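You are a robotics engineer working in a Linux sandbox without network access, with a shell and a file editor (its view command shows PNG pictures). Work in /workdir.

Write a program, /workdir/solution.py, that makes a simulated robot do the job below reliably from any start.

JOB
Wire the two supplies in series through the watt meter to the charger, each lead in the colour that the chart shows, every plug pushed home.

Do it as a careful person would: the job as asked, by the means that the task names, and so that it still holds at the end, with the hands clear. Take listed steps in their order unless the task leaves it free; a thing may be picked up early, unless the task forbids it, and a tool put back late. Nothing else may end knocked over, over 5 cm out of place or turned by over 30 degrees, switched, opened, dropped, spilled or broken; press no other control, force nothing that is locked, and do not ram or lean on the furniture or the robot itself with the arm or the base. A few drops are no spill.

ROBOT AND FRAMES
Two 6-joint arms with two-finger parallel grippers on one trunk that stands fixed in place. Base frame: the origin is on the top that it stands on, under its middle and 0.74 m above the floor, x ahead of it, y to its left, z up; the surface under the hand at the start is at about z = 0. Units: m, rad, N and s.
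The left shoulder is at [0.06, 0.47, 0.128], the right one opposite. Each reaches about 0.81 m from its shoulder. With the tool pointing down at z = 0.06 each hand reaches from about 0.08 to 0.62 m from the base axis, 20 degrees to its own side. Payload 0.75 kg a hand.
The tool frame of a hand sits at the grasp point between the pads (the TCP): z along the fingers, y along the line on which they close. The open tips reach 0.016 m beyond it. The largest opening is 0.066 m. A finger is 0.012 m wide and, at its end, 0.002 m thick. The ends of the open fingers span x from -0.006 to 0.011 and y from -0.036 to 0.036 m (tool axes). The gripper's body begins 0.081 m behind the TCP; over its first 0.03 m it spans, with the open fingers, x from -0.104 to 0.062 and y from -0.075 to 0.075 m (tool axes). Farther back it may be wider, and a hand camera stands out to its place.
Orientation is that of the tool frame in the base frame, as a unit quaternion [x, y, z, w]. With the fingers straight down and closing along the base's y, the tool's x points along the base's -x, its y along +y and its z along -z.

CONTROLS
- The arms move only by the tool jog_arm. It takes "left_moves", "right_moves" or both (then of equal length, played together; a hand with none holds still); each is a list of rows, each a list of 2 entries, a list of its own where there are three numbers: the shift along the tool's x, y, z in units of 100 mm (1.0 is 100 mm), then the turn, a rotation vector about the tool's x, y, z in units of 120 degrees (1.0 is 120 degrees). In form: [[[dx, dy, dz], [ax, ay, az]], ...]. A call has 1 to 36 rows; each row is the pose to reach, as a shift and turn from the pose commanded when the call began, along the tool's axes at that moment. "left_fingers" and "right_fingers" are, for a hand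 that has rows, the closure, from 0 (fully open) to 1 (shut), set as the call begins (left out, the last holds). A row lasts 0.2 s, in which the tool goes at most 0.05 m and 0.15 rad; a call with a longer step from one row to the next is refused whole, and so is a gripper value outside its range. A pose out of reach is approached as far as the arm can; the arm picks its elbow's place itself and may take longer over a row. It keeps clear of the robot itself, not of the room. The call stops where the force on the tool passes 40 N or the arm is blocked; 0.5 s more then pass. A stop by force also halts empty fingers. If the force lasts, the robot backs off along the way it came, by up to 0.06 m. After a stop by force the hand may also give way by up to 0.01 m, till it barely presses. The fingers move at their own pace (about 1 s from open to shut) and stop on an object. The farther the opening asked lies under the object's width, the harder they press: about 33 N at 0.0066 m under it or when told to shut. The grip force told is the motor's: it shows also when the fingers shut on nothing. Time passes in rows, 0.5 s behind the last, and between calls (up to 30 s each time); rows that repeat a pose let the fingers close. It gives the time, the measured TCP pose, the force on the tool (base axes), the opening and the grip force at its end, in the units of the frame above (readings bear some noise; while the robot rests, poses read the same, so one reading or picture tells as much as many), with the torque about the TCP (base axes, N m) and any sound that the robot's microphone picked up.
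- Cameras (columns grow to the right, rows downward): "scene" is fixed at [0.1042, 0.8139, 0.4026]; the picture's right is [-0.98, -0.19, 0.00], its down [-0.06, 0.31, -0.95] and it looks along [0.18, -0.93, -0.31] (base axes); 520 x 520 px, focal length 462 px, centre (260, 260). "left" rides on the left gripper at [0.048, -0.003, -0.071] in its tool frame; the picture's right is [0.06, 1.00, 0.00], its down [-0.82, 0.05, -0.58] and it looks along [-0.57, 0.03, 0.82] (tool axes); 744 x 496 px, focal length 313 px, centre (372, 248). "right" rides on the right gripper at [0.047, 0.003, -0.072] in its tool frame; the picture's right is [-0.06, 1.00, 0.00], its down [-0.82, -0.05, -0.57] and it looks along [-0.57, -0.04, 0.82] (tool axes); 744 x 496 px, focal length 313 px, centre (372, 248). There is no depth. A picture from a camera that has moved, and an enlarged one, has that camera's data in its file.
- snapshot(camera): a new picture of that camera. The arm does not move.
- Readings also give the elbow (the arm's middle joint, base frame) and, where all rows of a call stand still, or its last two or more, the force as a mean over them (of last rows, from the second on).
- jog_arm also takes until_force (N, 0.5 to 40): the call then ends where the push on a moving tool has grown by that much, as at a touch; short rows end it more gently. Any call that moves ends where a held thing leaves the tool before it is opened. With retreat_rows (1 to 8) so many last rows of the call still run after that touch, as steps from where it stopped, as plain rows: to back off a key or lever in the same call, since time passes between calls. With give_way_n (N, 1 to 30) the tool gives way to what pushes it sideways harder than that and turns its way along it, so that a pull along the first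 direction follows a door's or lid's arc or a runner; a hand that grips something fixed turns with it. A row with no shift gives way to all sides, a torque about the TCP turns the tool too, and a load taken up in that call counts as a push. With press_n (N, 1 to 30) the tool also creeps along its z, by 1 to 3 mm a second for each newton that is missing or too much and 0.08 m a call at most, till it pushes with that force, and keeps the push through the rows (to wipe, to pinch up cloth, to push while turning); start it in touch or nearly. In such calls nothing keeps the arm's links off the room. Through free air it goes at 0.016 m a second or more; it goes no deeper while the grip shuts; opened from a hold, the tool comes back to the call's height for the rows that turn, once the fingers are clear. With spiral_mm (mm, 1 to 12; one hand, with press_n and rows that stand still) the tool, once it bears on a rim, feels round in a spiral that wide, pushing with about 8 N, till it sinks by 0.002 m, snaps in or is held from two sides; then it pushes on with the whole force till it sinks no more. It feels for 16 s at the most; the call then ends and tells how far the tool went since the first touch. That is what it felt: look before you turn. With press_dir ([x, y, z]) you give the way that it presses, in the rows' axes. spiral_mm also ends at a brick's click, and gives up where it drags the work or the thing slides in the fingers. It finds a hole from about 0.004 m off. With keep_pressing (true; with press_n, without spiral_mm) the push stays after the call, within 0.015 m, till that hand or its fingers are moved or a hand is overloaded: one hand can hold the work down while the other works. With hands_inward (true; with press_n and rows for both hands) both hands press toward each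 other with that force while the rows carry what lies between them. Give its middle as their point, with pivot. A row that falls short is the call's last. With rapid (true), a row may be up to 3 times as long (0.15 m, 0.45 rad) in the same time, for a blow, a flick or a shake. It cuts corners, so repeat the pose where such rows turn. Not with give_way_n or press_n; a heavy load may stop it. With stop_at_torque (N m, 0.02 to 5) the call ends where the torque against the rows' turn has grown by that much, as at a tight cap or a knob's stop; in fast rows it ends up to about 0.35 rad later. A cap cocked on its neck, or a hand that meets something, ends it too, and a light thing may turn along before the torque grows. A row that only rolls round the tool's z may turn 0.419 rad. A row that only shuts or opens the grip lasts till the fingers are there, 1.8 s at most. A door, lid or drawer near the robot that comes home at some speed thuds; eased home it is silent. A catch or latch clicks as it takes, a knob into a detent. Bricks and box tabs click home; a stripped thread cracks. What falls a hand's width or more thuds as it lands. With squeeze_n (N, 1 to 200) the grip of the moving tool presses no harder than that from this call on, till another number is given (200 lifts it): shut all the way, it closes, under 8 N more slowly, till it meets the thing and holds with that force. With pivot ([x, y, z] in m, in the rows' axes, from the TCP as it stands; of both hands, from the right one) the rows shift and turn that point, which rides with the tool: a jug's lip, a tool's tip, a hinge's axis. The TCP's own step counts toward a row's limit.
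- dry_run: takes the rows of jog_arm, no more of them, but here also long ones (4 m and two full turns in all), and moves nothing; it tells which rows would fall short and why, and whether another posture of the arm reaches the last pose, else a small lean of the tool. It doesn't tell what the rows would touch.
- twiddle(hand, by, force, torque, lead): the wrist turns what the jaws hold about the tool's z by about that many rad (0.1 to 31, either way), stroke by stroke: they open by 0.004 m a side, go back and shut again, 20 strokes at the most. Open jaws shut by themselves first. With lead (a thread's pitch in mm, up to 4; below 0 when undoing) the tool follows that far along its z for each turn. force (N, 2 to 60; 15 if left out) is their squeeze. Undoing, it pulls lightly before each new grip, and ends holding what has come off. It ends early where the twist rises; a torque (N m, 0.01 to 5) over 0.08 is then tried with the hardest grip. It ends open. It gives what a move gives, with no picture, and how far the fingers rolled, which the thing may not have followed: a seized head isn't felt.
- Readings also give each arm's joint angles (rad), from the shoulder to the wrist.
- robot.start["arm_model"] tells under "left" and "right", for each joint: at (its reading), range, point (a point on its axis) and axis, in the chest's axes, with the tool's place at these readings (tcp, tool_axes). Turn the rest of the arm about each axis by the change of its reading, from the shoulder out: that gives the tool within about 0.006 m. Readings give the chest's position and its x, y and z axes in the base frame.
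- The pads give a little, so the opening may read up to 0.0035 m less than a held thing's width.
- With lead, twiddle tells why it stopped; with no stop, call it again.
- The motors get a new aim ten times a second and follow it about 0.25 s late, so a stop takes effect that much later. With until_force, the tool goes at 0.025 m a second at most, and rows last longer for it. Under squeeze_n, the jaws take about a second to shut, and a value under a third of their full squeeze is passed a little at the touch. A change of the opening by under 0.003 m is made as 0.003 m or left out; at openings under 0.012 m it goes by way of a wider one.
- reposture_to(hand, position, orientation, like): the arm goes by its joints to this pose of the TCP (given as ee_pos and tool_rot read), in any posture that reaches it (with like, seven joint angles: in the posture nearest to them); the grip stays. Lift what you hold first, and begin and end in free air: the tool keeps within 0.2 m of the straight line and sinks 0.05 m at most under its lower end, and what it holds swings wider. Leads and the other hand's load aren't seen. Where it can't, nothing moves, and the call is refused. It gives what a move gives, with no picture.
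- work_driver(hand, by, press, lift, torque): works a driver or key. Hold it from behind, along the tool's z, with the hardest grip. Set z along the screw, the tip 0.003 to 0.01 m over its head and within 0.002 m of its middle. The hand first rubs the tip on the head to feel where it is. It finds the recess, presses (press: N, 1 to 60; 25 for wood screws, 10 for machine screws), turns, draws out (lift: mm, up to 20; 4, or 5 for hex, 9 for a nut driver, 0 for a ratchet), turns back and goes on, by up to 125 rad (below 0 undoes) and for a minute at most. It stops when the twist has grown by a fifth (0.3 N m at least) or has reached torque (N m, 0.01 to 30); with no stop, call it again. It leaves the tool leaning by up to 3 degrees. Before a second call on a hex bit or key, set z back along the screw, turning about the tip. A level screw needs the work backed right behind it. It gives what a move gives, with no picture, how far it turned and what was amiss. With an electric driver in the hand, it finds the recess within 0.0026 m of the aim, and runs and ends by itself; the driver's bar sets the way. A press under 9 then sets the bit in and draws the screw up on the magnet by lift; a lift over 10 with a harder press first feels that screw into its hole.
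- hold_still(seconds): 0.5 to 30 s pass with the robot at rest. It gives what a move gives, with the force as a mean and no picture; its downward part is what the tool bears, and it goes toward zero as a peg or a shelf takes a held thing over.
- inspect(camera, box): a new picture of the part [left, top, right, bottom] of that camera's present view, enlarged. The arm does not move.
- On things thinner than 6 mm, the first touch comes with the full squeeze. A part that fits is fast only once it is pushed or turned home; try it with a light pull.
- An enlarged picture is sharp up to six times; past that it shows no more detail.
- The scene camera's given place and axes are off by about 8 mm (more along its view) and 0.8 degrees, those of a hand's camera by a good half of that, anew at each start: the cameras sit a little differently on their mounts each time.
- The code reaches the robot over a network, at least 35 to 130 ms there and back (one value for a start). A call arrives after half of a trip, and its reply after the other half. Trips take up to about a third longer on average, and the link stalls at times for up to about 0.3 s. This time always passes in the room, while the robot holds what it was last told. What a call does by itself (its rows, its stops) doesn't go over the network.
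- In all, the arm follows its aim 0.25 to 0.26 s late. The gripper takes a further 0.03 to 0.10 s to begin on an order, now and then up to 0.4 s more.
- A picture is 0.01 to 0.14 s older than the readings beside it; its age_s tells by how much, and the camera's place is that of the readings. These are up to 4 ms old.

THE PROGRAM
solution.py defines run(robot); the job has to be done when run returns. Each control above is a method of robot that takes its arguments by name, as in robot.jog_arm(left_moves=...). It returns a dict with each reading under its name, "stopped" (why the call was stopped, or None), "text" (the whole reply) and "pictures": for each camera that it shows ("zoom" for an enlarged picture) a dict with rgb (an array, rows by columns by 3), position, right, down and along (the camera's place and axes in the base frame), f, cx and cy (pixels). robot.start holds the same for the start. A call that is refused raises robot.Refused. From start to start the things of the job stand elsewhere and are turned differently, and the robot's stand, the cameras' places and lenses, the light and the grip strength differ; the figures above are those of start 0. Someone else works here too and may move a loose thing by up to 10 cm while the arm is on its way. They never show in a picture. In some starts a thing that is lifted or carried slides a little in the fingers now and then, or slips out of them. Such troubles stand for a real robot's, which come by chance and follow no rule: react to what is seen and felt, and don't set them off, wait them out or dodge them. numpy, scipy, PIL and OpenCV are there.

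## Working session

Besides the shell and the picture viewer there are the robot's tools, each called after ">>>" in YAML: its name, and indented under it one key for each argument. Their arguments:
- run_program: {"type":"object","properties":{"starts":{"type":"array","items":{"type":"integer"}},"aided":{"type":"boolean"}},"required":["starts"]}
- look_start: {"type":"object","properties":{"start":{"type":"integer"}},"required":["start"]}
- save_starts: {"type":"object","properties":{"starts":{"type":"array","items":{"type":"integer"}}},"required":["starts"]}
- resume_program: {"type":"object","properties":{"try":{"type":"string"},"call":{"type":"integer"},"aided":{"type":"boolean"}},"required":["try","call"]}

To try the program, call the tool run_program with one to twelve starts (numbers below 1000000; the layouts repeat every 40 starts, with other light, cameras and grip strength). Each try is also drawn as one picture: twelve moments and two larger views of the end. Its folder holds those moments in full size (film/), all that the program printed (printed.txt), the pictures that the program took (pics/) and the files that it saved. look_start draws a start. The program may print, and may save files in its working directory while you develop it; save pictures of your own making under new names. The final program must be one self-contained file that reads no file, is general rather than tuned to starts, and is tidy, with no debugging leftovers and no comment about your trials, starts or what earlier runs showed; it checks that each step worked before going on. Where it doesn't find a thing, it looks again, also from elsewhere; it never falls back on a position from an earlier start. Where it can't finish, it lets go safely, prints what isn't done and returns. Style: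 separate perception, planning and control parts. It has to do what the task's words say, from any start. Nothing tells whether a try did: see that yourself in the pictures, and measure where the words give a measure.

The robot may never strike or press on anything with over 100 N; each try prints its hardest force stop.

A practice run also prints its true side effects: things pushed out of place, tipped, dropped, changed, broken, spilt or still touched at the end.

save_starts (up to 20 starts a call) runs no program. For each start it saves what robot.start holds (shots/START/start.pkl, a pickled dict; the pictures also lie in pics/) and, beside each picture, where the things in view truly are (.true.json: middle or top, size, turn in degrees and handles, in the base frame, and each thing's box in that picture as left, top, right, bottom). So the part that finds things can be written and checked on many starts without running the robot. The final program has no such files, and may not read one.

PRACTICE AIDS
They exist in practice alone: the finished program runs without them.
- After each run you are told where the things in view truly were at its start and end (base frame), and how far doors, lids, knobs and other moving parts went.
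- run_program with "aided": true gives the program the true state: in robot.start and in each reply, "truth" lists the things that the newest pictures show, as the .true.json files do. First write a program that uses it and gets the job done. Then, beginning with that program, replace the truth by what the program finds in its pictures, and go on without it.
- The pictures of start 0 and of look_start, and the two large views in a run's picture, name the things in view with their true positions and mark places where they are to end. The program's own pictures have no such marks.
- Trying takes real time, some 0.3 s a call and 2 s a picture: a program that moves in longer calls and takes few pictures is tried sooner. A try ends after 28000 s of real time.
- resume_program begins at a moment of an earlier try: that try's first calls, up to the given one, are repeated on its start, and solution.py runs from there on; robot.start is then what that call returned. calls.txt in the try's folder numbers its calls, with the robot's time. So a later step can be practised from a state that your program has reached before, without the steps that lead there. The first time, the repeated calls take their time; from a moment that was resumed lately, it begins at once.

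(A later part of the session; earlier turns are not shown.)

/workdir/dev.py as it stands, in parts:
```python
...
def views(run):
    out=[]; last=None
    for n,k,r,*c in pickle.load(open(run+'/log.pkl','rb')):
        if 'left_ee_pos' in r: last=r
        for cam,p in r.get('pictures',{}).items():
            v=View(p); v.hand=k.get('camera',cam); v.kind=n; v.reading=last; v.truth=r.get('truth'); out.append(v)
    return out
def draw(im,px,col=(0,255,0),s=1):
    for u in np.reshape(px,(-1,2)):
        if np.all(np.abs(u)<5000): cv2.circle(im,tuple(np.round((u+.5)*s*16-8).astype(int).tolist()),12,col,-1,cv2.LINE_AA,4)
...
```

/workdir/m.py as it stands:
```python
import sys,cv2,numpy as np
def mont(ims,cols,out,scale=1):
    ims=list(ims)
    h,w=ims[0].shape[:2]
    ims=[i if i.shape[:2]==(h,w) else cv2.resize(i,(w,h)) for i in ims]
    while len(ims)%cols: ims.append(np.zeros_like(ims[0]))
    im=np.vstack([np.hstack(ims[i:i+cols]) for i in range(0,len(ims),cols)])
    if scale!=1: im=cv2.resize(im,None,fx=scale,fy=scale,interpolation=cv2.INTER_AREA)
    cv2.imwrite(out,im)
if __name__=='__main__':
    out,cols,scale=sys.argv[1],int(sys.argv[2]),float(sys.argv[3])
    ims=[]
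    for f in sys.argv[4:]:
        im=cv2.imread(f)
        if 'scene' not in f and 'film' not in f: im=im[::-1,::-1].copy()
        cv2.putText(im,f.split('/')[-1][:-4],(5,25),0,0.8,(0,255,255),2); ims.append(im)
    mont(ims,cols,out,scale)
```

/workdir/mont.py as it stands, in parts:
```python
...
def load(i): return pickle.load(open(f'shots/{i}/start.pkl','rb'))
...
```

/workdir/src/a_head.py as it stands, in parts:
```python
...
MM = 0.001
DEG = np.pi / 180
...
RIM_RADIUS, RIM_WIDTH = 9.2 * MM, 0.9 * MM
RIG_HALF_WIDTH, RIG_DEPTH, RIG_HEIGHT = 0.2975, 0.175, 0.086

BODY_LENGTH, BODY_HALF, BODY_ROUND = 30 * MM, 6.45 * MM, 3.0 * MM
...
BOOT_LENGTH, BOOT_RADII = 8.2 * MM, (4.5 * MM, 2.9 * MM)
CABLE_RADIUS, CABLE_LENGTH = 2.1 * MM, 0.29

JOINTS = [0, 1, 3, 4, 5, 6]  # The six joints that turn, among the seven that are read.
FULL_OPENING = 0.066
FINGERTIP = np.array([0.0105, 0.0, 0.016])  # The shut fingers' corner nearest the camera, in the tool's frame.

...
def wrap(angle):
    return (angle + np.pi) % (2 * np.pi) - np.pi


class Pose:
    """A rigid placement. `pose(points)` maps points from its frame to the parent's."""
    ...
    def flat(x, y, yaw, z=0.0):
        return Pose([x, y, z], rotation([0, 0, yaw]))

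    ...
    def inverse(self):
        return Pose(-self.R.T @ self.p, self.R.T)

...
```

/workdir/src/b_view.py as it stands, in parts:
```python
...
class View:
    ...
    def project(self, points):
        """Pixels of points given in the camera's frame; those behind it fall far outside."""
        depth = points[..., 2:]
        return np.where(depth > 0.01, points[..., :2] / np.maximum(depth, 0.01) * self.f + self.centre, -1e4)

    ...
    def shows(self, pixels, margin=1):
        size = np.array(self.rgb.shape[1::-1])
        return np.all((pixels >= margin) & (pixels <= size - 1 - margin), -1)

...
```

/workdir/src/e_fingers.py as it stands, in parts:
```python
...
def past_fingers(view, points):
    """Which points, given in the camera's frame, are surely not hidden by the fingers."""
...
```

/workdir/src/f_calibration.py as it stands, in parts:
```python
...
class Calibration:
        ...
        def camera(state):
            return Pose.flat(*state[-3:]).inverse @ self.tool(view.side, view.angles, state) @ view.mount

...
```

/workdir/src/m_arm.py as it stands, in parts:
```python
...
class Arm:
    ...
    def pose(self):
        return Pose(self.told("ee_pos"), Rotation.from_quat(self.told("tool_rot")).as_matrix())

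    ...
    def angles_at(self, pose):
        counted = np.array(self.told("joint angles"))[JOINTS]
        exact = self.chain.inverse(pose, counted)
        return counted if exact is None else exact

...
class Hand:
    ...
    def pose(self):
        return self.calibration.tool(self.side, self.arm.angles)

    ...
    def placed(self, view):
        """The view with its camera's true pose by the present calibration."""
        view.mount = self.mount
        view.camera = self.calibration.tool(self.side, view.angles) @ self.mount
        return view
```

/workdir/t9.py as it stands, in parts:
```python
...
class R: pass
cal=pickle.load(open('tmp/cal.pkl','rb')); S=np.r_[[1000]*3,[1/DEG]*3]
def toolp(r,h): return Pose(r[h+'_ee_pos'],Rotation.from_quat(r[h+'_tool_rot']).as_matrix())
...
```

>>> run_program:
  starts: [81,85,90,94,96,101,103,106]
  aided: true

```text
start 81: the program ran to its end; ended at 51 s after 27 calls; force stops 0; side effects: none; picture: runs/012_start81/film.png
truly, at the start (base frame, m): yellow lead middle [0.136, 0.07, 0.003]; yellow banana plug middle [0.241, 0.089, 0.007], turned -97.0 degrees; yellow banana plug middle [0.233, 0.027, 0.007], turned -97.0 degrees; black lead middle [0.219, 0.189, 0.003]; black banana plug middle [0.323, 0.213, 0.007], turned -94.0 degrees; black banana plug middle [0.319, 0.151, 0.007], turned -94.0 degrees; red lead middle [0.16, -0.095, 0.005]; red banana plug middle [0.253, -0.077, 0.008], turned 109.0 degrees; red banana plug middle [0.237, -0.154, 0.007], turned 45.0 degrees; black lead middle [0.204, 0.007, 0.004]; black banana plug middle [0.305, 0.021, 0.007], turned -94.0 degrees; black banana plug middle [0.301, -0.041, 0.007], turned -94.0 degrees; red lead middle [0.189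, -0.204, 0.003]; red banana plug middle [0.295, -0.203, 0.007], turned -107.0 degrees; red banana plug middle [0.278, -0.263, 0.007], turned -106.0 degrees; charging rig middle [0.455, 0.042, 0.043], turned -90.0 degrees
truly, at the end (base frame, m): yellow lead middle [0.136, 0.07, 0.003]; yellow banana plug middle [0.241, 0.089, 0.007], turned -97.0 degrees; yellow banana plug middle [0.233, 0.027, 0.007], turned -97.0 degrees; black lead middle [0.219, 0.189, 0.003]; black banana plug middle [0.323, 0.213, 0.007], turned -94.0 degrees; black banana plug middle [0.319, 0.151, 0.007], turned -94.0 degrees; red lead middle [0.16, -0.095, 0.005]; red banana plug middle [0.253, -0.077, 0.008], turned 109.0 degrees; red banana plug middle [0.237, -0.154, 0.007], turned 45.0 degrees; black lead middle [0.204, 0.007, 0.004]; black banana plug middle [0.305, 0.021, 0.007], turned -94.0 degrees; black banana plug middle [0.301, -0.041, 0.007], turned -94.0 degrees; red lead middle [0.189, -0.204, 0.003]; red banana plug middle [0.295, -0.203, 0.007], turned -107.0 degrees; red banana plug middle [0.278, -0.263, 0.007], turned -106.0 degrees; main gear middle [0.27, -0.525, 0.012], turned -90.0 degrees
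left mount [0.19 0.66 1.54]
[374.11  50.65   1.13]
[370.69  43.84  -0.24]
near miss [-2.58  0.59 -3.92  0.32 -0.43  0.18] 5
near miss [-0.5  -0.23 -0.92  0.09 -0.38  0.13] 5
right mount [3.65 2.98 5.99]
[368.28  39.41  -0.72]
[368.03  39.1   -0.74]
near miss [-1.84  0.39 -2.39 -0.19  0.22 -0.21] 5
near miss [ 0.17  0.14  0.64  0.06  0.29 -0.13] 3

start 85: the program ran to its end; ended at 54 s after 27 calls; force stops 0; side effects: none; picture: runs/012_start85/film.png
truly, at the start (base frame, m): yellow lead middle [0.204, 0.304, 0.006]; yellow banana plug middle [0.281, 0.236, 0.007], turned -148.0 degrees; yellow banana plug middle [0.239, 0.203, 0.007], turned -145.0 degrees; black lead middle [0.208, 0.308, 0.028]; black banana plug middle [0.278, 0.379, 0.007], turned -55.0 degrees; black banana plug middle [0.312, 0.317, 0.009], turned 6.0 degrees; red lead middle [0.176, -0.011, 0.003]; red banana plug middle [0.283, -0.003, 0.007], turned -103.0 degrees; red banana plug middle [0.268, -0.063, 0.007], turned -103.0 degrees; black lead middle [0.17, 0.083, 0.003]; black banana plug middle [0.263, 0.132, 0.007], turned -78.0 degrees; black banana plug middle [0.276, 0.072, 0.007], turned -79.0 degrees; red lead middle [0.32, -0.243, 0.003]; red banana plug middle [0.425, -0.227, 0.007], turned -98.0 degrees; red banana plug middle [0.416, -0.288, 0.007], turned -98.0 degrees; charging rig middle [0.451, 0.112, 0.043], turned -90.0 degrees
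truly, at the end (base frame, m): yellow lead middle [0.204, 0.304, 0.006]; yellow banana plug middle [0.281, 0.236, 0.007], turned -148.0 degrees; yellow banana plug middle [0.239, 0.203, 0.007], turned -145.0 degrees; black lead middle [0.208, 0.308, 0.028]; black banana plug middle [0.278, 0.379, 0.007], turned -55.0 degrees; black banana plug middle [0.312, 0.317, 0.009], turned 6.0 degrees; red lead middle [0.176, -0.011, 0.003]; red banana plug middle [0.283, -0.003, 0.007], turned -103.0 degrees; red banana plug middle [0.268, -0.063, 0.007], turned -103.0 degrees; black lead middle [0.17, 0.083, 0.003]; black banana plug middle [0.263, 0.132, 0.007], turned -78.0 degrees; black banana plug middle [0.276, 0.072, 0.007], turned -79.0 degrees; red lead middle [0.32, -0.243, 0.003]; red banana plug middle [0.425, -0.227, 0.007], turned -98.0 degrees; red banana plug middle [0.416, -0.288, 0.007], turned -98.0 degrees; main gear middle [0.27, -0.475, 0.012], turned -90.0 degrees
left mount [ 0.96 -0.86 -3.81]
[362.83 115.71   0.39]
[363.03 115.06   0.26]
near miss [-1.7   0.83 -3.04  0.34 -0.2   0.22] 5
near miss [-0.36 -0.19 -0.4   0.06 -0.19  0.15] 6
right mount [ 7.93  5.18 -3.66]
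[364.58 112.88   0.28]
[364.72 112.66   0.33]
near miss [-1.76 -0.16 -2.65 -0.49  0.11 -0.22] 5
near miss [-1.02 -0.33  0.26 -0.03  0.09 -0.11] 2

start 90: the program ran to its end; ended at 54 s after 27 calls; force stops 0; side effects: none; picture: runs/012_start90/film.png
truly, at the start (base frame, m): yellow lead middle [0.196, 0.099, 0.003]; yellow banana plug middle [0.294, 0.149, 0.007], turned -77.0 degrees; yellow banana plug middle [0.299, 0.085, 0.007], turned -80.0 degrees; black lead middle [0.277, 0.335, 0.003]; black banana plug middle [0.377, 0.371, 0.007], turned -87.0 degrees; black banana plug middle [0.38, 0.31, 0.007], turned -87.0 degrees; red lead middle [0.2, -0.097, 0.003]; red banana plug middle [0.302, -0.067, 0.007], turned -90.0 degrees; red banana plug middle [0.302, -0.129, 0.007], turned -90.0 degrees; black lead middle [0.202, -0.04, 0.029]; black banana plug middle [0.287, 0.014, 0.009], turned -148.0 degrees; black banana plug middle [0.302, -0.043, 0.007], turned -163.0 degrees; red lead middle [0.21, -0.245, 0.003]; red banana plug middle [0.313, -0.219, 0.007], turned -93.0 degrees; red banana plug middle [0.31, -0.281, 0.007], turned -93.0 degrees; charging rig middle [0.463, -0.022, 0.043], turned -91.0 degrees
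truly, at the end (base frame, m): yellow lead middle [0.196, 0.099, 0.003]; yellow banana plug middle [0.294, 0.149, 0.007], turned -77.0 degrees; yellow banana plug middle [0.299, 0.085, 0.007], turned -80.0 degrees; black lead middle [0.277, 0.335, 0.003]; black banana plug middle [0.377, 0.371, 0.007], turned -87.0 degrees; black banana plug middle [0.38, 0.31, 0.007], turned -87.0 degrees; red lead middle [0.2, -0.097, 0.003]; red banana plug middle [0.302, -0.067, 0.007], turned -90.0 degrees; red banana plug middle [0.302, -0.129, 0.007], turned -90.0 degrees; black lead middle [0.202, -0.04, 0.029]; black banana plug middle [0.287, 0.014, 0.009], turned -148.0 degrees; black banana plug middle [0.302, -0.043, 0.007], turned -163.0 degrees; red lead middle [0.21, -0.245, 0.003]; red banana plug middle [0.313, -0.219, 0.007], turned -93.0 degrees; red banana plug middle [0.31, -0.281, 0.007], turned -93.0 degrees; main gear middle [0.27, -0.525, 0.012], turned -90.0 degrees
left mount [ 3.34 -0.43 -2.67]
[379.05 -11.41   0.89]
[374.12 -17.4   -0.33]
near miss [-1.62  0.3  -3.23  0.33 -0.11  0.26] 7
near miss [ 0.06 -0.56  0.32 -0.03  0.03  0.11] 4
right mount [ 5.64 -3.57  0.16]
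[376.36 -17.2   -0.12]
[376.03 -17.45  -0.15]
near miss [-2.29  0.4  -2.85 -0.29  0.03 -0.07] 7
near miss [-0.49  0.52  0.03  0.02  0.06 -0.05] 5

start 94: the program ran to its end; ended at 52 s after 27 calls; force stops 0; side effects: none; picture: runs/012_start94/film.png
truly, at the start (base frame, m): yellow lead middle [0.206, 0.142, 0.003]; yellow banana plug middle [0.297, 0.197, 0.007], turned -76.0 degrees; yellow banana plug middle [0.312, 0.136, 0.007], turned -76.0 degrees; black lead middle [0.113, 0.173, 0.004]; black banana plug middle [0.207, 0.223, 0.007], turned -80.0 degrees; black banana plug middle [0.22, 0.16, 0.007], turned -80.0 degrees; red lead middle [0.145, -0.055, 0.003]; red banana plug middle [0.251, -0.049, 0.007], turned -104.0 degrees; red banana plug middle [0.237, -0.109, 0.007], turned -104.0 degrees; black lead middle [0.205, 0.037, 0.003]; black banana plug middle [0.3, 0.085, 0.007], turned -80.0 degrees; black banana plug middle [0.31, 0.024, 0.007], turned -80.0 degrees; red lead middle [0.18, -0.214, 0.003]; red banana plug middle [0.285, -0.233, 0.007], turned -117.0 degrees; red banana plug middle [0.256, -0.288, 0.007], turned -117.0 degrees; charging rig middle [0.449, 0.004, 0.043], turned -90.0 degrees
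truly, at the end (base frame, m): yellow lead middle [0.206, 0.142, 0.003]; yellow banana plug middle [0.297, 0.197, 0.007], turned -76.0 degrees; yellow banana plug middle [0.312, 0.136, 0.007], turned -76.0 degrees; black lead middle [0.113, 0.173, 0.004]; black banana plug middle [0.207, 0.223, 0.007], turned -80.0 degrees; black banana plug middle [0.22, 0.16, 0.007], turned -80.0 degrees; red lead middle [0.145, -0.055, 0.003]; red banana plug middle [0.251, -0.049, 0.007], turned -104.0 degrees; red banana plug middle [0.237, -0.109, 0.007], turned -104.0 degrees; black lead middle [0.205, 0.037, 0.003]; black banana plug middle [0.3, 0.085, 0.007], turned -80.0 degrees; black banana plug middle [0.31, 0.024, 0.007], turned -80.0 degrees; red lead middle [0.18, -0.214, 0.003]; red banana plug middle [0.285, -0.233, 0.007], turned -117.0 degrees; red banana plug middle [0.256, -0.288, 0.007], turned -117.0 degrees; main gear middle [0.27, -0.525, 0.012], turned -90.0 degrees
left mount [-2.6   2.73  8.65]
[362.17   5.32   0.77]
[356.25  -0.4   -0.61]
near miss [-0.89  0.2  -1.2   0.16  0.07  0.1 ] 6
near miss [-1.18 -0.19 -0.64  0.05 -0.13  0.13] 5
right mount [11.34 -1.49 -6.8 ]
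[357.17   1.01  -0.64]
[358.67   2.1   -0.4 ]
near miss [ 0.93  0.06  0.8  -0.02  0.65 -0.02] 6
near miss [ 0.39 -0.28  0.73 -0.01  0.42 -0.02] 4

start 96: the program ran to its end; ended at 54 s after 27 calls; force stops 0; side effects: none; picture: runs/012_start96/film.png
truly, at the start (base frame, m): yellow lead middle [0.149, 0.259, 0.005]; yellow banana plug middle [0.246, 0.208, 0.007], turned -135.0 degrees; yellow banana plug middle [0.182, 0.154, 0.007], turned -145.0 degrees; black lead middle [0.113, 0.316, 0.006]; black banana plug middle [0.202, 0.335, 0.01], turned 112.0 degrees; black banana plug middle [0.201, 0.265, 0.011], turned 53.0 degrees; red lead middle [0.127, -0.114, 0.003]; red banana plug middle [0.213, -0.051, 0.007], turned -71.0 degrees; red banana plug middle [0.233, -0.11, 0.007], turned -71.0 degrees; black lead middle [0.132, 0.007, 0.003]; black banana plug middle [0.223, 0.062, 0.007], turned -76.0 degrees; black banana plug middle [0.238, 0.002, 0.007], turned -76.0 degrees; red lead middle [0.165, -0.269, 0.003]; red banana plug middle [0.26, -0.222, 0.007], turned -80.0 degrees; red banana plug middle [0.27, -0.283, 0.007], turned -80.0 degrees; charging rig middle [0.41, -0.005, 0.043], turned -91.0 degrees
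truly, at the end (base frame, m): yellow lead middle [0.149, 0.259, 0.005]; yellow banana plug middle [0.246, 0.208, 0.007], turned -135.0 degrees; yellow banana plug middle [0.182, 0.154, 0.007], turned -145.0 degrees; black lead middle [0.113, 0.316, 0.006]; black banana plug middle [0.202, 0.335, 0.01], turned 112.0 degrees; black banana plug middle [0.201, 0.265, 0.011], turned 53.0 degrees; red lead middle [0.127, -0.114, 0.003]; red banana plug middle [0.213, -0.051, 0.007], turned -71.0 degrees; red banana plug middle [0.233, -0.11, 0.007], turned -71.0 degrees; black lead middle [0.132, 0.007, 0.003]; black banana plug middle [0.223, 0.062, 0.007], turned -76.0 degrees; black banana plug middle [0.238, 0.002, 0.007], turned -76.0 degrees; red lead middle [0.165, -0.269, 0.003]; red banana plug middle [0.26, -0.222, 0.007], turned -80.0 degrees; red banana plug middle [0.27, -0.283, 0.007], turned -80.0 degrees; main gear middle [0.22, -0.525, 0.012], turned -90.0 degrees
left mount [2.14 1.61 6.39]
[321.77  -1.9   -0.3 ]
[319.87  -3.91  -0.76]
near miss [-0.19 -0.09 -0.52  0.16  0.09  0.08] 6
near miss [-0.71 -0.1  -0.17  0.06 -0.31  0.09] 6
right mount [-3.76 -4.12  1.25]
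[317.66  -7.54  -0.94]
[316.56  -8.78  -1.1 ]
near miss [-2.09 -0.35 -1.48 -0.31 -0.07 -0.19] 6
near miss [-0.88 -0.12 -0.04 -0.07  0.07 -0.01] 4

start 101: the program ran to its end; ended at 53 s after 27 calls; force stops 0; side effects: none; picture: runs/012_start101/film.png
truly, at the start (base frame, m): yellow lead middle [0.197, 0.168, 0.003]; yellow banana plug middle [0.272, 0.243, 0.007], turned -62.0 degrees; yellow banana plug middle [0.301, 0.188, 0.007], turned -62.0 degrees; black lead middle [0.323, 0.358, 0.003]; black banana plug middle [0.405, 0.426, 0.007], turned -67.0 degrees; black banana plug middle [0.429, 0.369, 0.007], turned -67.0 degrees; red lead middle [0.216, 0.065, 0.003]; red banana plug middle [0.33, 0.066, 0.007], turned -102.0 degrees; red banana plug middle [0.296, 0.004, 0.007], turned -106.0 degrees; black lead middle [0.213, 0.07, 0.006]; black banana plug middle [0.314, 0.101, 0.007], turned -90.0 degrees; black banana plug middle [0.315, 0.041, 0.007], turned -88.0 degrees; red lead middle [0.195, -0.203, 0.003]; red banana plug middle [0.293, -0.162, 0.007], turned -84.0 degrees; red banana plug middle [0.299, -0.223, 0.007], turned -84.0 degrees; charging rig middle [0.457, 0.032, 0.043], turned -89.0 degrees
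truly, at the end (base frame, m): yellow lead middle [0.197, 0.168, 0.003]; yellow banana plug middle [0.272, 0.243, 0.007], turned -62.0 degrees; yellow banana plug middle [0.301, 0.188, 0.007], turned -62.0 degrees; black lead middle [0.323, 0.358, 0.003]; black banana plug middle [0.405, 0.426, 0.007], turned -67.0 degrees; black banana plug middle [0.429, 0.369, 0.007], turned -67.0 degrees; red lead middle [0.216, 0.065, 0.003]; red banana plug middle [0.33, 0.066, 0.007], turned -102.0 degrees; red banana plug middle [0.296, 0.004, 0.007], turned -106.0 degrees; black lead middle [0.213, 0.07, 0.006]; black banana plug middle [0.314, 0.101, 0.007], turned -90.0 degrees; black banana plug middle [0.315, 0.041, 0.007], turned -88.0 degrees; red lead middle [0.195, -0.203, 0.003]; red banana plug middle [0.293, -0.162, 0.007], turned -84.0 degrees; red banana plug middle [0.299, -0.223, 0.007], turned -84.0 degrees; main gear middle [0.27, -0.475, 0.012], turned -90.0 degrees
left mount [10.27  1.96 -8.7 ]
[378.58  39.72   2.25]
[373.94  32.19   0.75]
near miss [-2.46  0.41 -5.19  0.54 -0.26  0.19] 8
near miss [-0.55 -0.23 -0.67  0.1   0.03  0.11] 6
right mount [ 4.73  0.59 -9.07]
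[375.66  30.62   0.8 ]
[377.25  31.86   1.05]
near miss [ 0.87  0.68  0.7   0.17 -0.1  -0.12] 5
near miss [ 0.23  0.12  0.81  0.05  0.11 -0.15] 4

start 103: the program ran to its end; ended at 53 s after 27 calls; force stops 0; side effects: none; picture: runs/012_start103/film.png
truly, at the start (base frame, m): yellow lead middle [0.119, 0.072, 0.004]; yellow banana plug middle [0.223, 0.083, 0.007], turned -102.0 degrees; yellow banana plug middle [0.214, 0.02, 0.007], turned -104.0 degrees; black lead middle [0.31, 0.341, 0.003]; black banana plug middle [0.411, 0.307, 0.007], turned -92.0 degrees; red lead middle [0.21, -0.075, 0.003]; red banana plug middle [0.314, -0.056, 0.007], turned -97.0 degrees; red banana plug middle [0.307, -0.117, 0.007], turned -96.0 degrees; black lead middle [0.209, 0.02, 0.003]; black banana plug middle [0.311, 0.049, 0.007], turned -91.0 degrees; black banana plug middle [0.31, -0.013, 0.007], turned -91.0 degrees; red lead middle [0.211, -0.228, 0.003]; red banana plug middle [0.312, -0.196, 0.007], turned -89.0 degrees; red banana plug middle [0.314, -0.258, 0.007], turned -89.0 degrees; charging rig middle [0.452, -0.018, 0.043], turned -89.0 degrees; wiring chart middle [0.606, 0.117, 0.162], turned -90.0 degrees
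truly, at the end (base frame, m): yellow lead middle [0.119, 0.072, 0.004]; yellow banana plug middle [0.223, 0.083, 0.007], turned -102.0 degrees; yellow banana plug middle [0.214, 0.02, 0.007], turned -104.0 degrees; black lead middle [0.31, 0.341, 0.003]; black banana plug middle [0.412, 0.369, 0.007], turned -92.0 degrees; black banana plug middle [0.411, 0.307, 0.007], turned -92.0 degrees; red lead middle [0.21, -0.075, 0.003]; red banana plug middle [0.314, -0.056, 0.007], turned -97.0 degrees; red banana plug middle [0.307, -0.117, 0.007], turned -96.0 degrees; black lead middle [0.209, 0.02, 0.003]; black banana plug middle [0.311, 0.049, 0.007], turned -91.0 degrees; black banana plug middle [0.31, -0.013, 0.007], turned -91.0 degrees; red lead middle [0.211, -0.228, 0.003]; red banana plug middle [0.312, -0.196, 0.007], turned -89.0 degrees; red banana plug middle [0.314, -0.258, 0.007], turned -89.0 degrees; main gear middle [0.27, -0.525, 0.012], turned -90.0 degrees
left mount [-2.22 -0.1   5.21]
[345.48 -35.17  -2.07]
[349.92 -27.82  -0.56]
near miss [-2.84 -0.67 -3.17  0.33 -0.18  0.19] 8
near miss [-1.12 -0.24 -0.44  0.03 -0.1   0.17] 4
right mount [-6.12 -2.78  4.97]
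[360.98 -21.6    0.77]
[363.25 -20.26   1.08]
near miss [-1.7  -0.59 -3.4  -0.46  0.04 -0.21] 6
near miss [-0.21  0.06  0.22 -0.1   0.23 -0.06] 3

start 106: the program ran to its end; ended at 53 s after 27 calls; force stops 0; side effects: none; picture: runs/012_start106/film.png
truly, at the start (base frame, m): yellow lead middle [0.14, 0.128, 0.004]; yellow banana plug middle [0.244, 0.151, 0.007], turned -94.0 degrees; yellow banana plug middle [0.238, 0.085, 0.007], turned -97.0 degrees; black lead middle [0.12, 0.235, 0.003]; black banana plug middle [0.217, 0.278, 0.007], turned -83.0 degrees; black banana plug middle [0.224, 0.216, 0.007], turned -83.0 degrees; red lead middle [0.192, -0.102, 0.003]; red banana plug middle [0.299, -0.096, 0.007], turned -104.0 degrees; red banana plug middle [0.284, -0.156, 0.007], turned -104.0 degrees; black lead middle [0.22, 0.091, 0.003]; black banana plug middle [0.323, 0.116, 0.007], turned -93.0 degrees; black banana plug middle [0.32, 0.055, 0.007], turned -93.0 degrees; red lead middle [0.129, -0.217, 0.003]; red banana plug middle [0.233, -0.193, 0.007], turned -94.0 degrees; red banana plug middle [0.228, -0.255, 0.007], turned -94.0 degrees; charging rig middle [0.458, 0.032, 0.043], turned -91.0 degrees
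truly, at the end (base frame, m): yellow lead middle [0.14, 0.128, 0.004]; yellow banana plug middle [0.244, 0.151, 0.007], turned -94.0 degrees; yellow banana plug middle [0.238, 0.085, 0.007], turned -97.0 degrees; black lead middle [0.12, 0.235, 0.003]; black banana plug middle [0.217, 0.278, 0.007], turned -83.0 degrees; black banana plug middle [0.224, 0.216, 0.007], turned -83.0 degrees; red lead middle [0.192, -0.102, 0.003]; red banana plug middle [0.299, -0.096, 0.007], turned -104.0 degrees; red banana plug middle [0.284, -0.156, 0.007], turned -104.0 degrees; black lead middle [0.22, 0.091, 0.003]; black banana plug middle [0.323, 0.116, 0.007], turned -93.0 degrees; black banana plug middle [0.32, 0.055, 0.007], turned -93.0 degrees; red lead middle [0.129, -0.217, 0.003]; red banana plug middle [0.233, -0.193, 0.007], turned -94.0 degrees; red banana plug middle [0.228, -0.255, 0.007], turned -94.0 degrees; main gear middle [0.27, -0.525, 0.012], turned -90.0 degrees
left mount [  6.82  -1.27 -13.75]
[373.03  38.93   0.77]
[367.62  31.59  -0.86]
near miss [-0.54  0.42 -1.36  0.16  0.19 -0.03] 7
near miss [-0.87 -0.49 -1.    0.15 -0.02  0.01] 5
right mount [ 2.22 -7.49  5.53]
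[371.24  33.34  -0.49]
[372.46  34.25  -0.28]
near miss [-0.5  -0.07 -1.84 -0.11  0.3  -0.05] 6
near miss [ 0.44  0.03 -0.22  0.04  0.23 -0.03] 3
```

```bash
cd /workdir && sed -i 's/FINGERTIP = np.array(\[0.0105,/FINGERTIP = np.array([0.0095,/' src/a_head.py
cat > src/g_mat.py <<'EOF'


# ======================================================================================
# Perception: plugs and cables on the mat
# ======================================================================================

COLOURS = ("black", "red", "yellow")
# What the leads' colours look like, relative to the mat's.
RED_ON_MAT, YELLOW_ON_MAT = np.array([1.45, 0.33, 0.30]), np.array([1.55, 1.12, 0.32])
ROBOT_FEET = [((0.0, 0.0), 0.052), ((0.05, 0.47), 0.1), ((0.05, -0.47), 0.1)]


def behind_rig(rig, eye, points):
    """Which points on the bench lie under the rig or are hidden by it."""
    eye, points = rig.inverse(eye), rig.inverse(points)
    hidden = np.zeros(points.shape[:-1], bool)
    for height, half_width in [(0.0, RIG_HALF_WIDTH), (0.016, RIG_HALF_WIDTH)] + [(z, BOX_HALF_WIDTH) for z in (0.03, 0.05, 0.075)]:
        crossing = points + (eye - points) * ((height - points[..., 2:]) / (eye[2] - points[..., 2:]))
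        hidden |= (crossing[..., 0] > -0.004) & (np.abs(crossing[..., 1]) < half_width + 0.002)
    return hidden


def colour_shares(image, seen):
    """How much of each place black, red and yellow cover, with the mat as the reference."""
    coarse, known = image[::4, ::4], seen[::4, ::4]
    blueness = coarse[..., 2] / (coarse[..., 0] + 10)
    mat = np.median(coarse[known & (blueness >= np.percentile(blueness[known], 45))], 0)
    level = np.where(known, coarse[..., 1] / mat[1], 1.0)
    light = np.clip(cv2.medianBlur(np.clip(level * 128, 0, 255).astype(np.uint8), 19) / 128, 0.6, 1.4)
    relative = image / mat / cv2.resize(light, seen.shape[::-1])[..., None]
    bare, red, yellow = np.moveaxis(relative @ np.linalg.inv([np.ones(3), RED_ON_MAT, YELLOW_ON_MAT]), -1, 0)
    total = np.maximum(bare + red + yellow, 0.05)
    vivid = (np.maximum(red, 0) + np.maximum(yellow, 0)) / total
    black = np.clip((0.92 - total) / 0.5, 0, 1) * np.clip(1.6 - 3.5 * vivid, 0, 1)
    shares = np.stack([black, (red - 0.04) / np.maximum(total, 0.6) / 0.8, (yellow - 0.04) / np.maximum(total, 0.6) / 0.8])
    return (np.clip(shares, 0, 1) * seen).astype(np.float32)


class MatMap:
    """The mat seen from above, a millimetre to a cell, put together from views of one place."""

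    def __init__(self, views, rig, middle, half_size):
        self.origin = np.subtract(middle[:2], half_size)
        self.eye = views[0].camera.p
        x, y = np.meshgrid(*(np.arange(round(2 * half / MM)) * MM for half in half_size), indexing="ij")
        points = np.stack([x + self.origin[0], y + self.origin[1], np.full_like(x, BODY_HALF)], -1)
        clear = np.all([np.hypot(points[..., 0] - a, points[..., 1] - b) > r for (a, b), r in ROBOT_FEET], 0)
        self.shares, self.seen = np.zeros((3, *x.shape), np.float32), np.zeros(x.shape, bool)
        for view in views:
            local = view.camera.inverse(points)
            pixels = view.project(local)
            seen = clear & view.shows(pixels) & past_fingers(view, local) & ~behind_rig(rig, view.camera.p, points)
            if seen[::4, ::4].sum() > 50:
                self.shares = np.maximum(self.shares, colour_shares(view.sample(pixels), seen))
                self.seen |= seen

    def sample(self, layer, points):
        """A layer's values at an array of (x, y) places; zero outside the map."""
        cells = ((np.reshape(points, (-1, points.shape[-2], 2)) - self.origin) / MM)[..., ::-1].astype(np.float32)
        return cv2.remap(layer.astype(np.float32, copy=False), cells, None, cv2.INTER_LINEAR).reshape(points.shape[:-1])

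    def share(self, colour):
        return self.shares[COLOURS.index(colour)]

    def apparent(self, point):
        """Where a point above the mat appears in the map."""
        return (self.eye + (point - self.eye) * (self.eye[2] - BODY_HALF) / (self.eye[2] - point[2]))[:2]


@dataclass
class Plug:
    """A loose plug. `score` tells how well it was seen."""
    colour: str
    pose: Pose
    score: float
    mates: dict = field(default_factory=dict)

    @property
    def middle(self):
        return self.pose([-BODY_LENGTH / 2, 0, 0])


def patch(along, across):
    """Points (x, y) of a plug's frame, from lists in millimetres; both sides of its axis."""
    return np.array([(x, side * y) for x in along for y in across for side in (-1, 1)]) * MM


PLUG_PATCHES = {
    "flanks": patch(np.linspace(-26, -4, 9), [4.3]), "spine": patch(np.linspace(-27, -3, 9), [1.5]),
    "left": np.abs(patch(np.linspace(-27, -3, 7), [9.5])) * [-1, 1], "right": np.abs(patch(np.linspace(-27, -3, 7), [9.5])) * [-1, -1],
    "shoulders": patch([4, 7], [5.0]), "hips": patch([-36, -39], [6.5]),
    "boot": patch([-32, -35], [1.5]), "cable": patch([-40, -43, -46], [0.3]),
    "pin": patch([5, 8, 11, 14], [0.3]), "beside pin": patch([7, 11, 15], [5.0]), "beyond": patch([22, 25, 28], [0.3]),
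}


def plug_scores(mat, colour, places, yaws):
    """How much like a plug of this colour the map looks, at rows of places and yaws."""
    turns = np.stack([np.cos(yaws), np.sin(yaws), -np.sin(yaws), np.cos(yaws)], -1).reshape(-1, 2, 2)

    def mean(layer, name):
        return mat.sample(layer, places[:, None] + PLUG_PATCHES[name] @ turns).mean(1)

    own = {name: mean(mat.share(colour), name) for name in PLUG_PATCHES}
    body = 0.65 * own["flanks"] + 0.35 * own["spine"]
    edges = 0.2 * (own["left"] + own["right"]) + 0.25 * own["shoulders"] + 0.2 * own["hips"]
    brass = np.clip(3 * (mean(mat.share("yellow"), "pin") - mean(mat.share("yellow"), "beside pin")), 0, 1)
    ends = 0.15 * own["boot"] + 0.1 * own["cable"] + 0.1 * brass - 0.1 * own["beyond"] - 0.1 * own["pin"]
    return body - edges + ends * body


def find_plugs(mat, colour):
    """Things of one colour that look like plugs, the best first."""
    filled = cv2.blur(mat.share(colour), (7, 7))
    cells = np.argwhere((filled[::2, ::2] > 0.6) & (cv2.blur(mat.share(colour), (41, 41))[::2, ::2] < 0.62))[:6000] * 2
    if not len(cells):
        return []
    yaws = np.arange(0, 360, 15) * DEG
    middles = mat.origin + cells * MM
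    fronts = BODY_LENGTH / 2 * np.column_stack([np.cos(yaws), np.sin(yaws)])
    scores = np.array([plug_scores(mat, colour, middles + front, np.full(len(cells), yaw)) for yaw, front in zip(yaws, fronts)])
    best, turn = scores.max(0), scores.argmax(0)
    plugs = []
    while best.max() > 0.45 and len(plugs) < 10:
        guess = np.r_[middles[best.argmax()], yaws[turn[best.argmax()]]]
        for reach in (1.0, 0.5, 0.25):
            trials = guess + reach * np.array(list(itertools.product([-2 * MM, 0, 2 * MM], [-2 * MM, 0, 2 * MM], [-0.12, 0, 0.12])))
            fronts = BODY_LENGTH / 2 * np.column_stack([np.cos(trials[:, 2]), np.sin(trials[:, 2])])
            scores = plug_scores(mat, colour, trials[:, :2] + fronts, trials[:, 2])
            guess, front = trials[scores.argmax()], fronts[scores.argmax()]
        plugs.append(Plug(colour, Pose.flat(*(guess[:2] + front), guess[2], BODY_HALF), float(scores.max())))
        local = (middles - guess[:2]) @ plugs[-1].pose.R[:2, :2]
        best[(np.abs(local[:, 0]) < 0.026) & (np.abs(local[:, 1]) < 0.009)] = 0
        best[best.argmax()] *= np.linalg.norm(middles[best.argmax()] - guess[:2]) > 0.008
    return plugs


def trace_cable(mat, colour, start, heading, ends):
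    """Follow a cable from `start` by a beam search.

    `ends` are rows of (x, y, heading on arrival). Returns for each the cost of the best way
    there, which is about the centimetres of it that no cable is seen on, and that way.
    """
    step = 5 * MM
    layer = mat.share(colour)
    hidden = np.maximum(np.delete(mat.shares, COLOURS.index(colour), 0).max(0), ~mat.seen)
    bends = np.array([-0.6, -0.36, -0.2, -0.08, 0, 0.08, 0.2, 0.36, 0.6])
    ways = (start + np.array([-3, -1.5, 0, 1.5, 3])[:, None] * MM * [-np.sin(heading), np.cos(heading)])[:, None]
    headings, costs = np.full(len(ways), heading), np.zeros(len(ways))
    results = [(np.inf, None)] * len(ends)
    for count in range(1, int(1.25 * CABLE_LENGTH / step)):
        turned = (headings[:, None] + bends).ravel()
        ahead = np.column_stack([np.cos(turned), np.sin(turned)])
        places = np.repeat(ways[:, -1], len(bends), 0) + step * ahead
        side = ahead[:, ::-1] * [-5.5 * MM, 5.5 * MM]
        probes = np.stack([places, places - step / 2 * ahead, places + side, places - side], 1)
        values = mat.sample(layer, probes)
        on_cable = np.clip(1.7 * values[:, :2].mean(1) - 0.8 * values[:, 2:].min(1), 0, 1)
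        on_cable = np.maximum(on_cable, 0.55 * mat.sample(hidden, probes[:, :2]).mean(1))
        totals = (costs[:, None] + 2.5 * bends ** 2).ravel() + 0.5 * (1 - on_cable)
        order = np.argsort(totals)
        cells = np.column_stack([places[order] / (2.5 * MM), wrap(turned[order]) / 0.2]).round().astype(int)
        keep = order[np.sort(np.unique(cells @ [1_000_000, 100, 1], return_index=True)[1])[:900]]
        ways = np.concatenate([ways[keep // len(bends)], places[keep, None]], 1)
        headings, costs = turned[keep], totals[keep]
        length_cost = (max(abs(count * step - TRACED_LENGTH) - 0.015, 0) / 0.02) ** 2 * 0.5
        for index, end in enumerate(ends):
            arrivals = costs + length_cost + ((ways[:, -1] - end[:2]) ** 2).sum(1) / (8 * MM) ** 2 + 2 * wrap(headings - end[2]) ** 2
            if arrivals.min() < results[index][0]:
                results[index] = (arrivals.min(), ways[arrivals.argmin()])
    return results
EOF
python3 - <<'EOF'
h=open('/workdir/src/a_head.py').read()
h=h.replace("RIG_HALF_WIDTH, RIG_DEPTH, RIG_HEIGHT = 0.2975, 0.175, 0.086","RIG_HALF_WIDTH, BOX_HALF_WIDTH, RIG_DEPTH, RIG_HEIGHT = 0.2975, 0.2855, 0.175, 0.086")
h=h.replace("CABLE_RADIUS, CABLE_LENGTH = 2.1 * MM, 0.29","CABLE_RADIUS, CABLE_LENGTH = 2.1 * MM, 0.29\nTRACED_LENGTH = 0.28")
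open('/workdir/src/a_head.py','w').write(h)
EOF
cat >> dev.py <<'EOF'
class _R: pass
def load_job(run):
    L=pickle.load(open(run+'/log.pkl','rb')); r=_R(); r.start=L[0][2]; job=Job(r)
    st,mounts=pickle.load(open(run+'/cal.pkl','rb')); job.calibration.state=st; job.calibration.covariance=np.eye(27)*1e-3**2
    H={h.side:h for h in job.hands}
    for s,m in mounts.items(): H[s].mount=Pose(*m)
    vs=[]
    for v in views(run):
        if v.kind=='start' or v.hand=='scene': continue
        h=H[v.hand]; h.arm.reading=v.reading; v.side=v.hand; v.opening=h.opening
        v.angles=h.arm.angles_at(v.read@h.told_mount.inverse); vs.append(h.placed(v))
    return job,vs,L
def map_image(m,plugs=(),ways=()):
    b,r,y=m.shares; im=np.where(m.seen[...,None],235,170)*np.ones(3); 
    im=im*(1-np.clip(b+r+y,0,1))[...,None]+r[...,None]*[0,0,230]+y[...,None]*[0,190,220]; im=im.clip(0,255).astype('u1')
    def px(p): return ((np.asarray(p)[...,:2]-m.origin)/MM)[...,::-1]
    for w in ways:
        if w is not None: draw(im,px(w),(0,200,0))
    for p in plugs:
        c=px(p.pose([[0,.008,0],[.017,0,0],[0,-.008,0],[-.03,-.008,0],[-.03,.008,0]])); cv2.polylines(im,[np.round(c).astype(int)],True,(255,80,0),1,cv2.LINE_AA)
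    im=im[::-1,::-1].copy()
    for p in plugs:
        c=np.array(im.shape[1::-1])-px(p.pose([.02,0,0])); cv2.putText(im,'%d'%(p.score*100),(int(c[0])-8,int(c[1])),0,.4,(200,0,0),1,cv2.LINE_AA)
    return im
EOF
cat > t10.py <<'EOF'
from dev import *
ims=[]
for run in sorted(glob.glob('runs/012_*')):
    job,vs,L=load_job(run); T=[(t['name'].split()[0],np.array(t['centre'])) for t in L[0][2]['truth'] if 'plug' in t['name']]
    row=[]
    for h in job.hands:
        w=[v for v in vs if v.side==h.side][:2]
        t=time.time(); m=MatMap(w,job.calibration.rig,[0.25,h.sign*0.15],[0.25,0.37]); t1=time.time()
        P=[p for c in COLOURS for p in find_plugs(m,c)]; t2=time.time()
        ways=[];cs=[]
        for c in COLOURS:
            Q=[p for p in P if p.colour==c and p.score>0.6]; ends=np.array([[*p.pose([-0.04,0,0])[:2],p.pose.yaw] for p in Q])
            for i,p in enumerate(Q[:-1]):
                R=trace_cable(m,c,ends[i,:2],p.pose.yaw+np.pi,ends[i+1:])
                cs+=[(c[0],round(r[0],1),len(r[1])) for r in R if r[0]<25]; ways+=[r[1] for r in R if r[0]<12]
        E=np.array([min(((p.pose([-0.0106,0,0])-c)[:2] for col,c in T if col==p.colour),key=np.linalg.norm) for p in P if p.score>0.6])*1000
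        print(run[-3:],h.side,'%.1f %.1f %.1f'%(t1-t,t2-t1,time.time()-t2),len(E),np.median(E,0),np.abs(E-np.median(E,0)).max(0),' '.join('%s%.1f/%d'%c for c in cs))
        row.append(map_image(m,P,ways))
    ims.append(np.hstack(row))
cv2.imwrite('tmp/a.png',np.vstack(ims[:3])); cv2.imwrite('tmp/b.png',np.vstack(ims[3:6]))
EOF
python3 t10.py
```

```text
101 left 0.2 0.3 5.1 25 [-28.31   1.61] [301.02  82.64] b2.2/64 b1.8/59 b8.8/58 b2.1/51 b21.5/65 b17.8/32 r3.5/60 r12.3/66 r11.2/61 r11.5/62 r12.1/63 r20.6/65 r11.6/63 r11.4/53 r21.4/33 y1.8/59 y21.4/63 y10.7/66 y9.6/62 y9.2/57
101 right 0.2 0.3 4.3 23 [-27.63  -5.74] [176.58 547.62] b14.2/38 b1.9/61 b8.6/58 b2.0/53 b23.1/61 b9.4/50 b21.4/70 b9.1/64 b16.0/50 r2.6/59 r11.4/50 r2.1/61 r2.0/53 r9.8/59 r10.4/61 r8.9/57 r24.5/65 r10.4/63 r13.7/40 r9.5/49 r21.2/57 r9.7/54 y15.6/72 y2.7/57
103 left 0.2 0.2 3.8 20 [-32.08   3.61] [275.13 195.75] b1.6/59 b2.1/60 b24.6/62 b10.1/58 b18.3/72 r1.8/61 r11.3/67 r9.7/64 r9.6/62 y1.9/62
103 right 0.2 0.2 4.0 20 [-5.1   0.57] [210.33 499.44] b2.3/61 b10.1/62 b12.4/65 b17.8/54 b9.1/51 r1.8/61 r9.6/59 r24.8/63 r1.8/61 r1.7/53 r2.0/51 r5.2/44
106 left 0.2 0.3 4.6 24 [-9.    4.68] [120.67 147.04] b21.9/52 b2.8/49 b14.1/43 b2.1/60 b9.6/53 b1.7/61 b10.1/54 r2.1/61 r13.6/58 r9.2/61 r2.2/60 r10.2/66 r10.0/64 r8.9/58 r9.9/63 r8.9/56 y12.3/70 y1.9/63 y17.6/62 y1.6/58
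106 right 0.2 0.3 4.0 22 [-5.35 -1.77] [198.76 565.63] b2.2/56 b23.8/59 b9.9/55 b10.3/51 b15.5/54 b6.6/50 b22.7/64 b11.5/41 r1.8/56 r12.5/52 r12.4/57 r9.7/59 r9.5/54 r1.8/62 r11.3/68 r11.4/68 r19.4/69 r16.7/66 y2.0/63 y11.5/69 y11.8/69
t81 left 0.1 0.2 3.7 20 [-7.11  2.39] [202.03 295.89] b1.6/60 b2.2/60 b11.0/64 b2.1/53 b13.9/63 b21.3/59 r2.3/63 r19.9/72 r11.3/72 r14.6/68 r13.2/70 r14.8/36 r12.1/72 r15.6/42 r13.5/68 r14.8/69 r19.0/42 r17.9/39
t81 right 0.2 0.3 4.2 24 [-2.27 -2.45] [250.59 465.04] b5.3/63 b5.1/61 b13.6/35 b4.2/61 b4.6/60 r4.2/62 r13.1/38 r16.1/35 r15.2/70 r21.2/68 r9.8/51 r8.0/50 r13.0/68 r2.7/64 r4.9/63 r2.4/62 r4.0/64 r3.4/60 r17.2/43 r4.1/62 r18.9/41 y2.2/63 y10.1/70 y12.8/72 y2.3/63 y9.5/69 y12.3/69 y23.3/67
t85 left 0.1 0.2 3.6 21 [-2.75  2.  ] [187.11 146.58] b23.4/29 b22.7/65 b1.9/63 b22.1/29 r2.3/63 r12.8/70 r2.5/64 r1.8/62 r11.8/68 r1.9/63 y2.2/62 y12.5/69 y12.0/68
t85 right 0.2 0.3 3.3 20 [ 3.09 -1.19] [177.81 586.08] b19.0/39 b3.3/64 b2.3/64 b18.9/66 b23.2/68 b4.2/65 b12.7/68 b3.3/65 b11.9/68 r2.3/63 r20.0/31 r8.9/39 r2.9/62 r2.0/62 r14.2/41 r23.2/34 r4.0/62 r2.9/62
t90 left 0.1 0.2 3.3 20 [-19.64   3.7 ] [274.67 131.66] b1.7/62 b11.2/47 b12.9/58 b12.2/61 b24.1/28 r2.1/60 r10.0/63 r2.4/60 r11.2/67 r22.7/63 y1.8/61 y9.8/64 y23.6/64 y11.0/68
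t90 right 0.2 0.2 3.2 20 [-3.87 -7.76] [261.52 464.87] b2.3/53 b15.1/60 b16.3/56 b22.7/72 b12.7/40 b7.3/54 b15.2/59 b8.8/39 b8.9/39 r1.9/59 r1.7/59 r24.3/61 r9.8/58 y1.6/60 y10.0/64 y22.7/62 y1.7/59 y9.7/63
t94 left 0.1 0.2 3.3 21 [-11.15  -1.62] [ 91.14 288.11] b2.4/63 b1.9/57 b10.7/64 b9.3/56 r3.3/61 r1.9/62 r17.7/67 r12.0/72 r24.4/65 r3.9/62 r11.4/69 r2.2/62 r9.6/68 r11.9/72 y1.7/59 y24.0/61 y9.3/55 y9.3/59 y22.9/60 y10.0/64
t94 right 0.1 0.3 5.9 28 [-25.51  -2.99] [237.89 528.82] b1.5/59 b8.9/56 b9.3/63 b10.1/50 b12.3/36 b23.2/36 r3.6/62 r2.8/62 r22.9/68 r1.9/63 r2.2/62 r10.6/66 r21.9/66 r24.8/48 r13.1/67 r20.7/65 r2.2/62 r10.7/67 r24.1/47 r12.2/69 r2.5/61 r10.6/65 r10.4/65 y1.8/60 y9.7/61 y5.4/44 y10.4/50 y2.2/52 y6.0/43 y11.7/67 y13.2/36 y9.5/51
t96 left 0.2 0.2 3.1 16 [-2.   -2.17] [136.4  177.04] b2.2/63 b2.1/63 b4.4/50 b9.6/41 b4.4/59 b5.6/47 b20.8/39 b4.2/55 b3.9/53 b4.1/62 b12.9/45 b17.7/53 b4.0/54 b9.0/60 b9.6/72 b14.0/35 b11.1/44 b15.7/52 r1.9/62 r8.7/69 y3.9/62 y14.1/69
t96 right 0.2 0.2 3.4 18 [-11.1   -3.21] [135.08 462.9 ] b8.4/47 r1.9/62 r1.8/61 r11.2/69 r10.9/67
```

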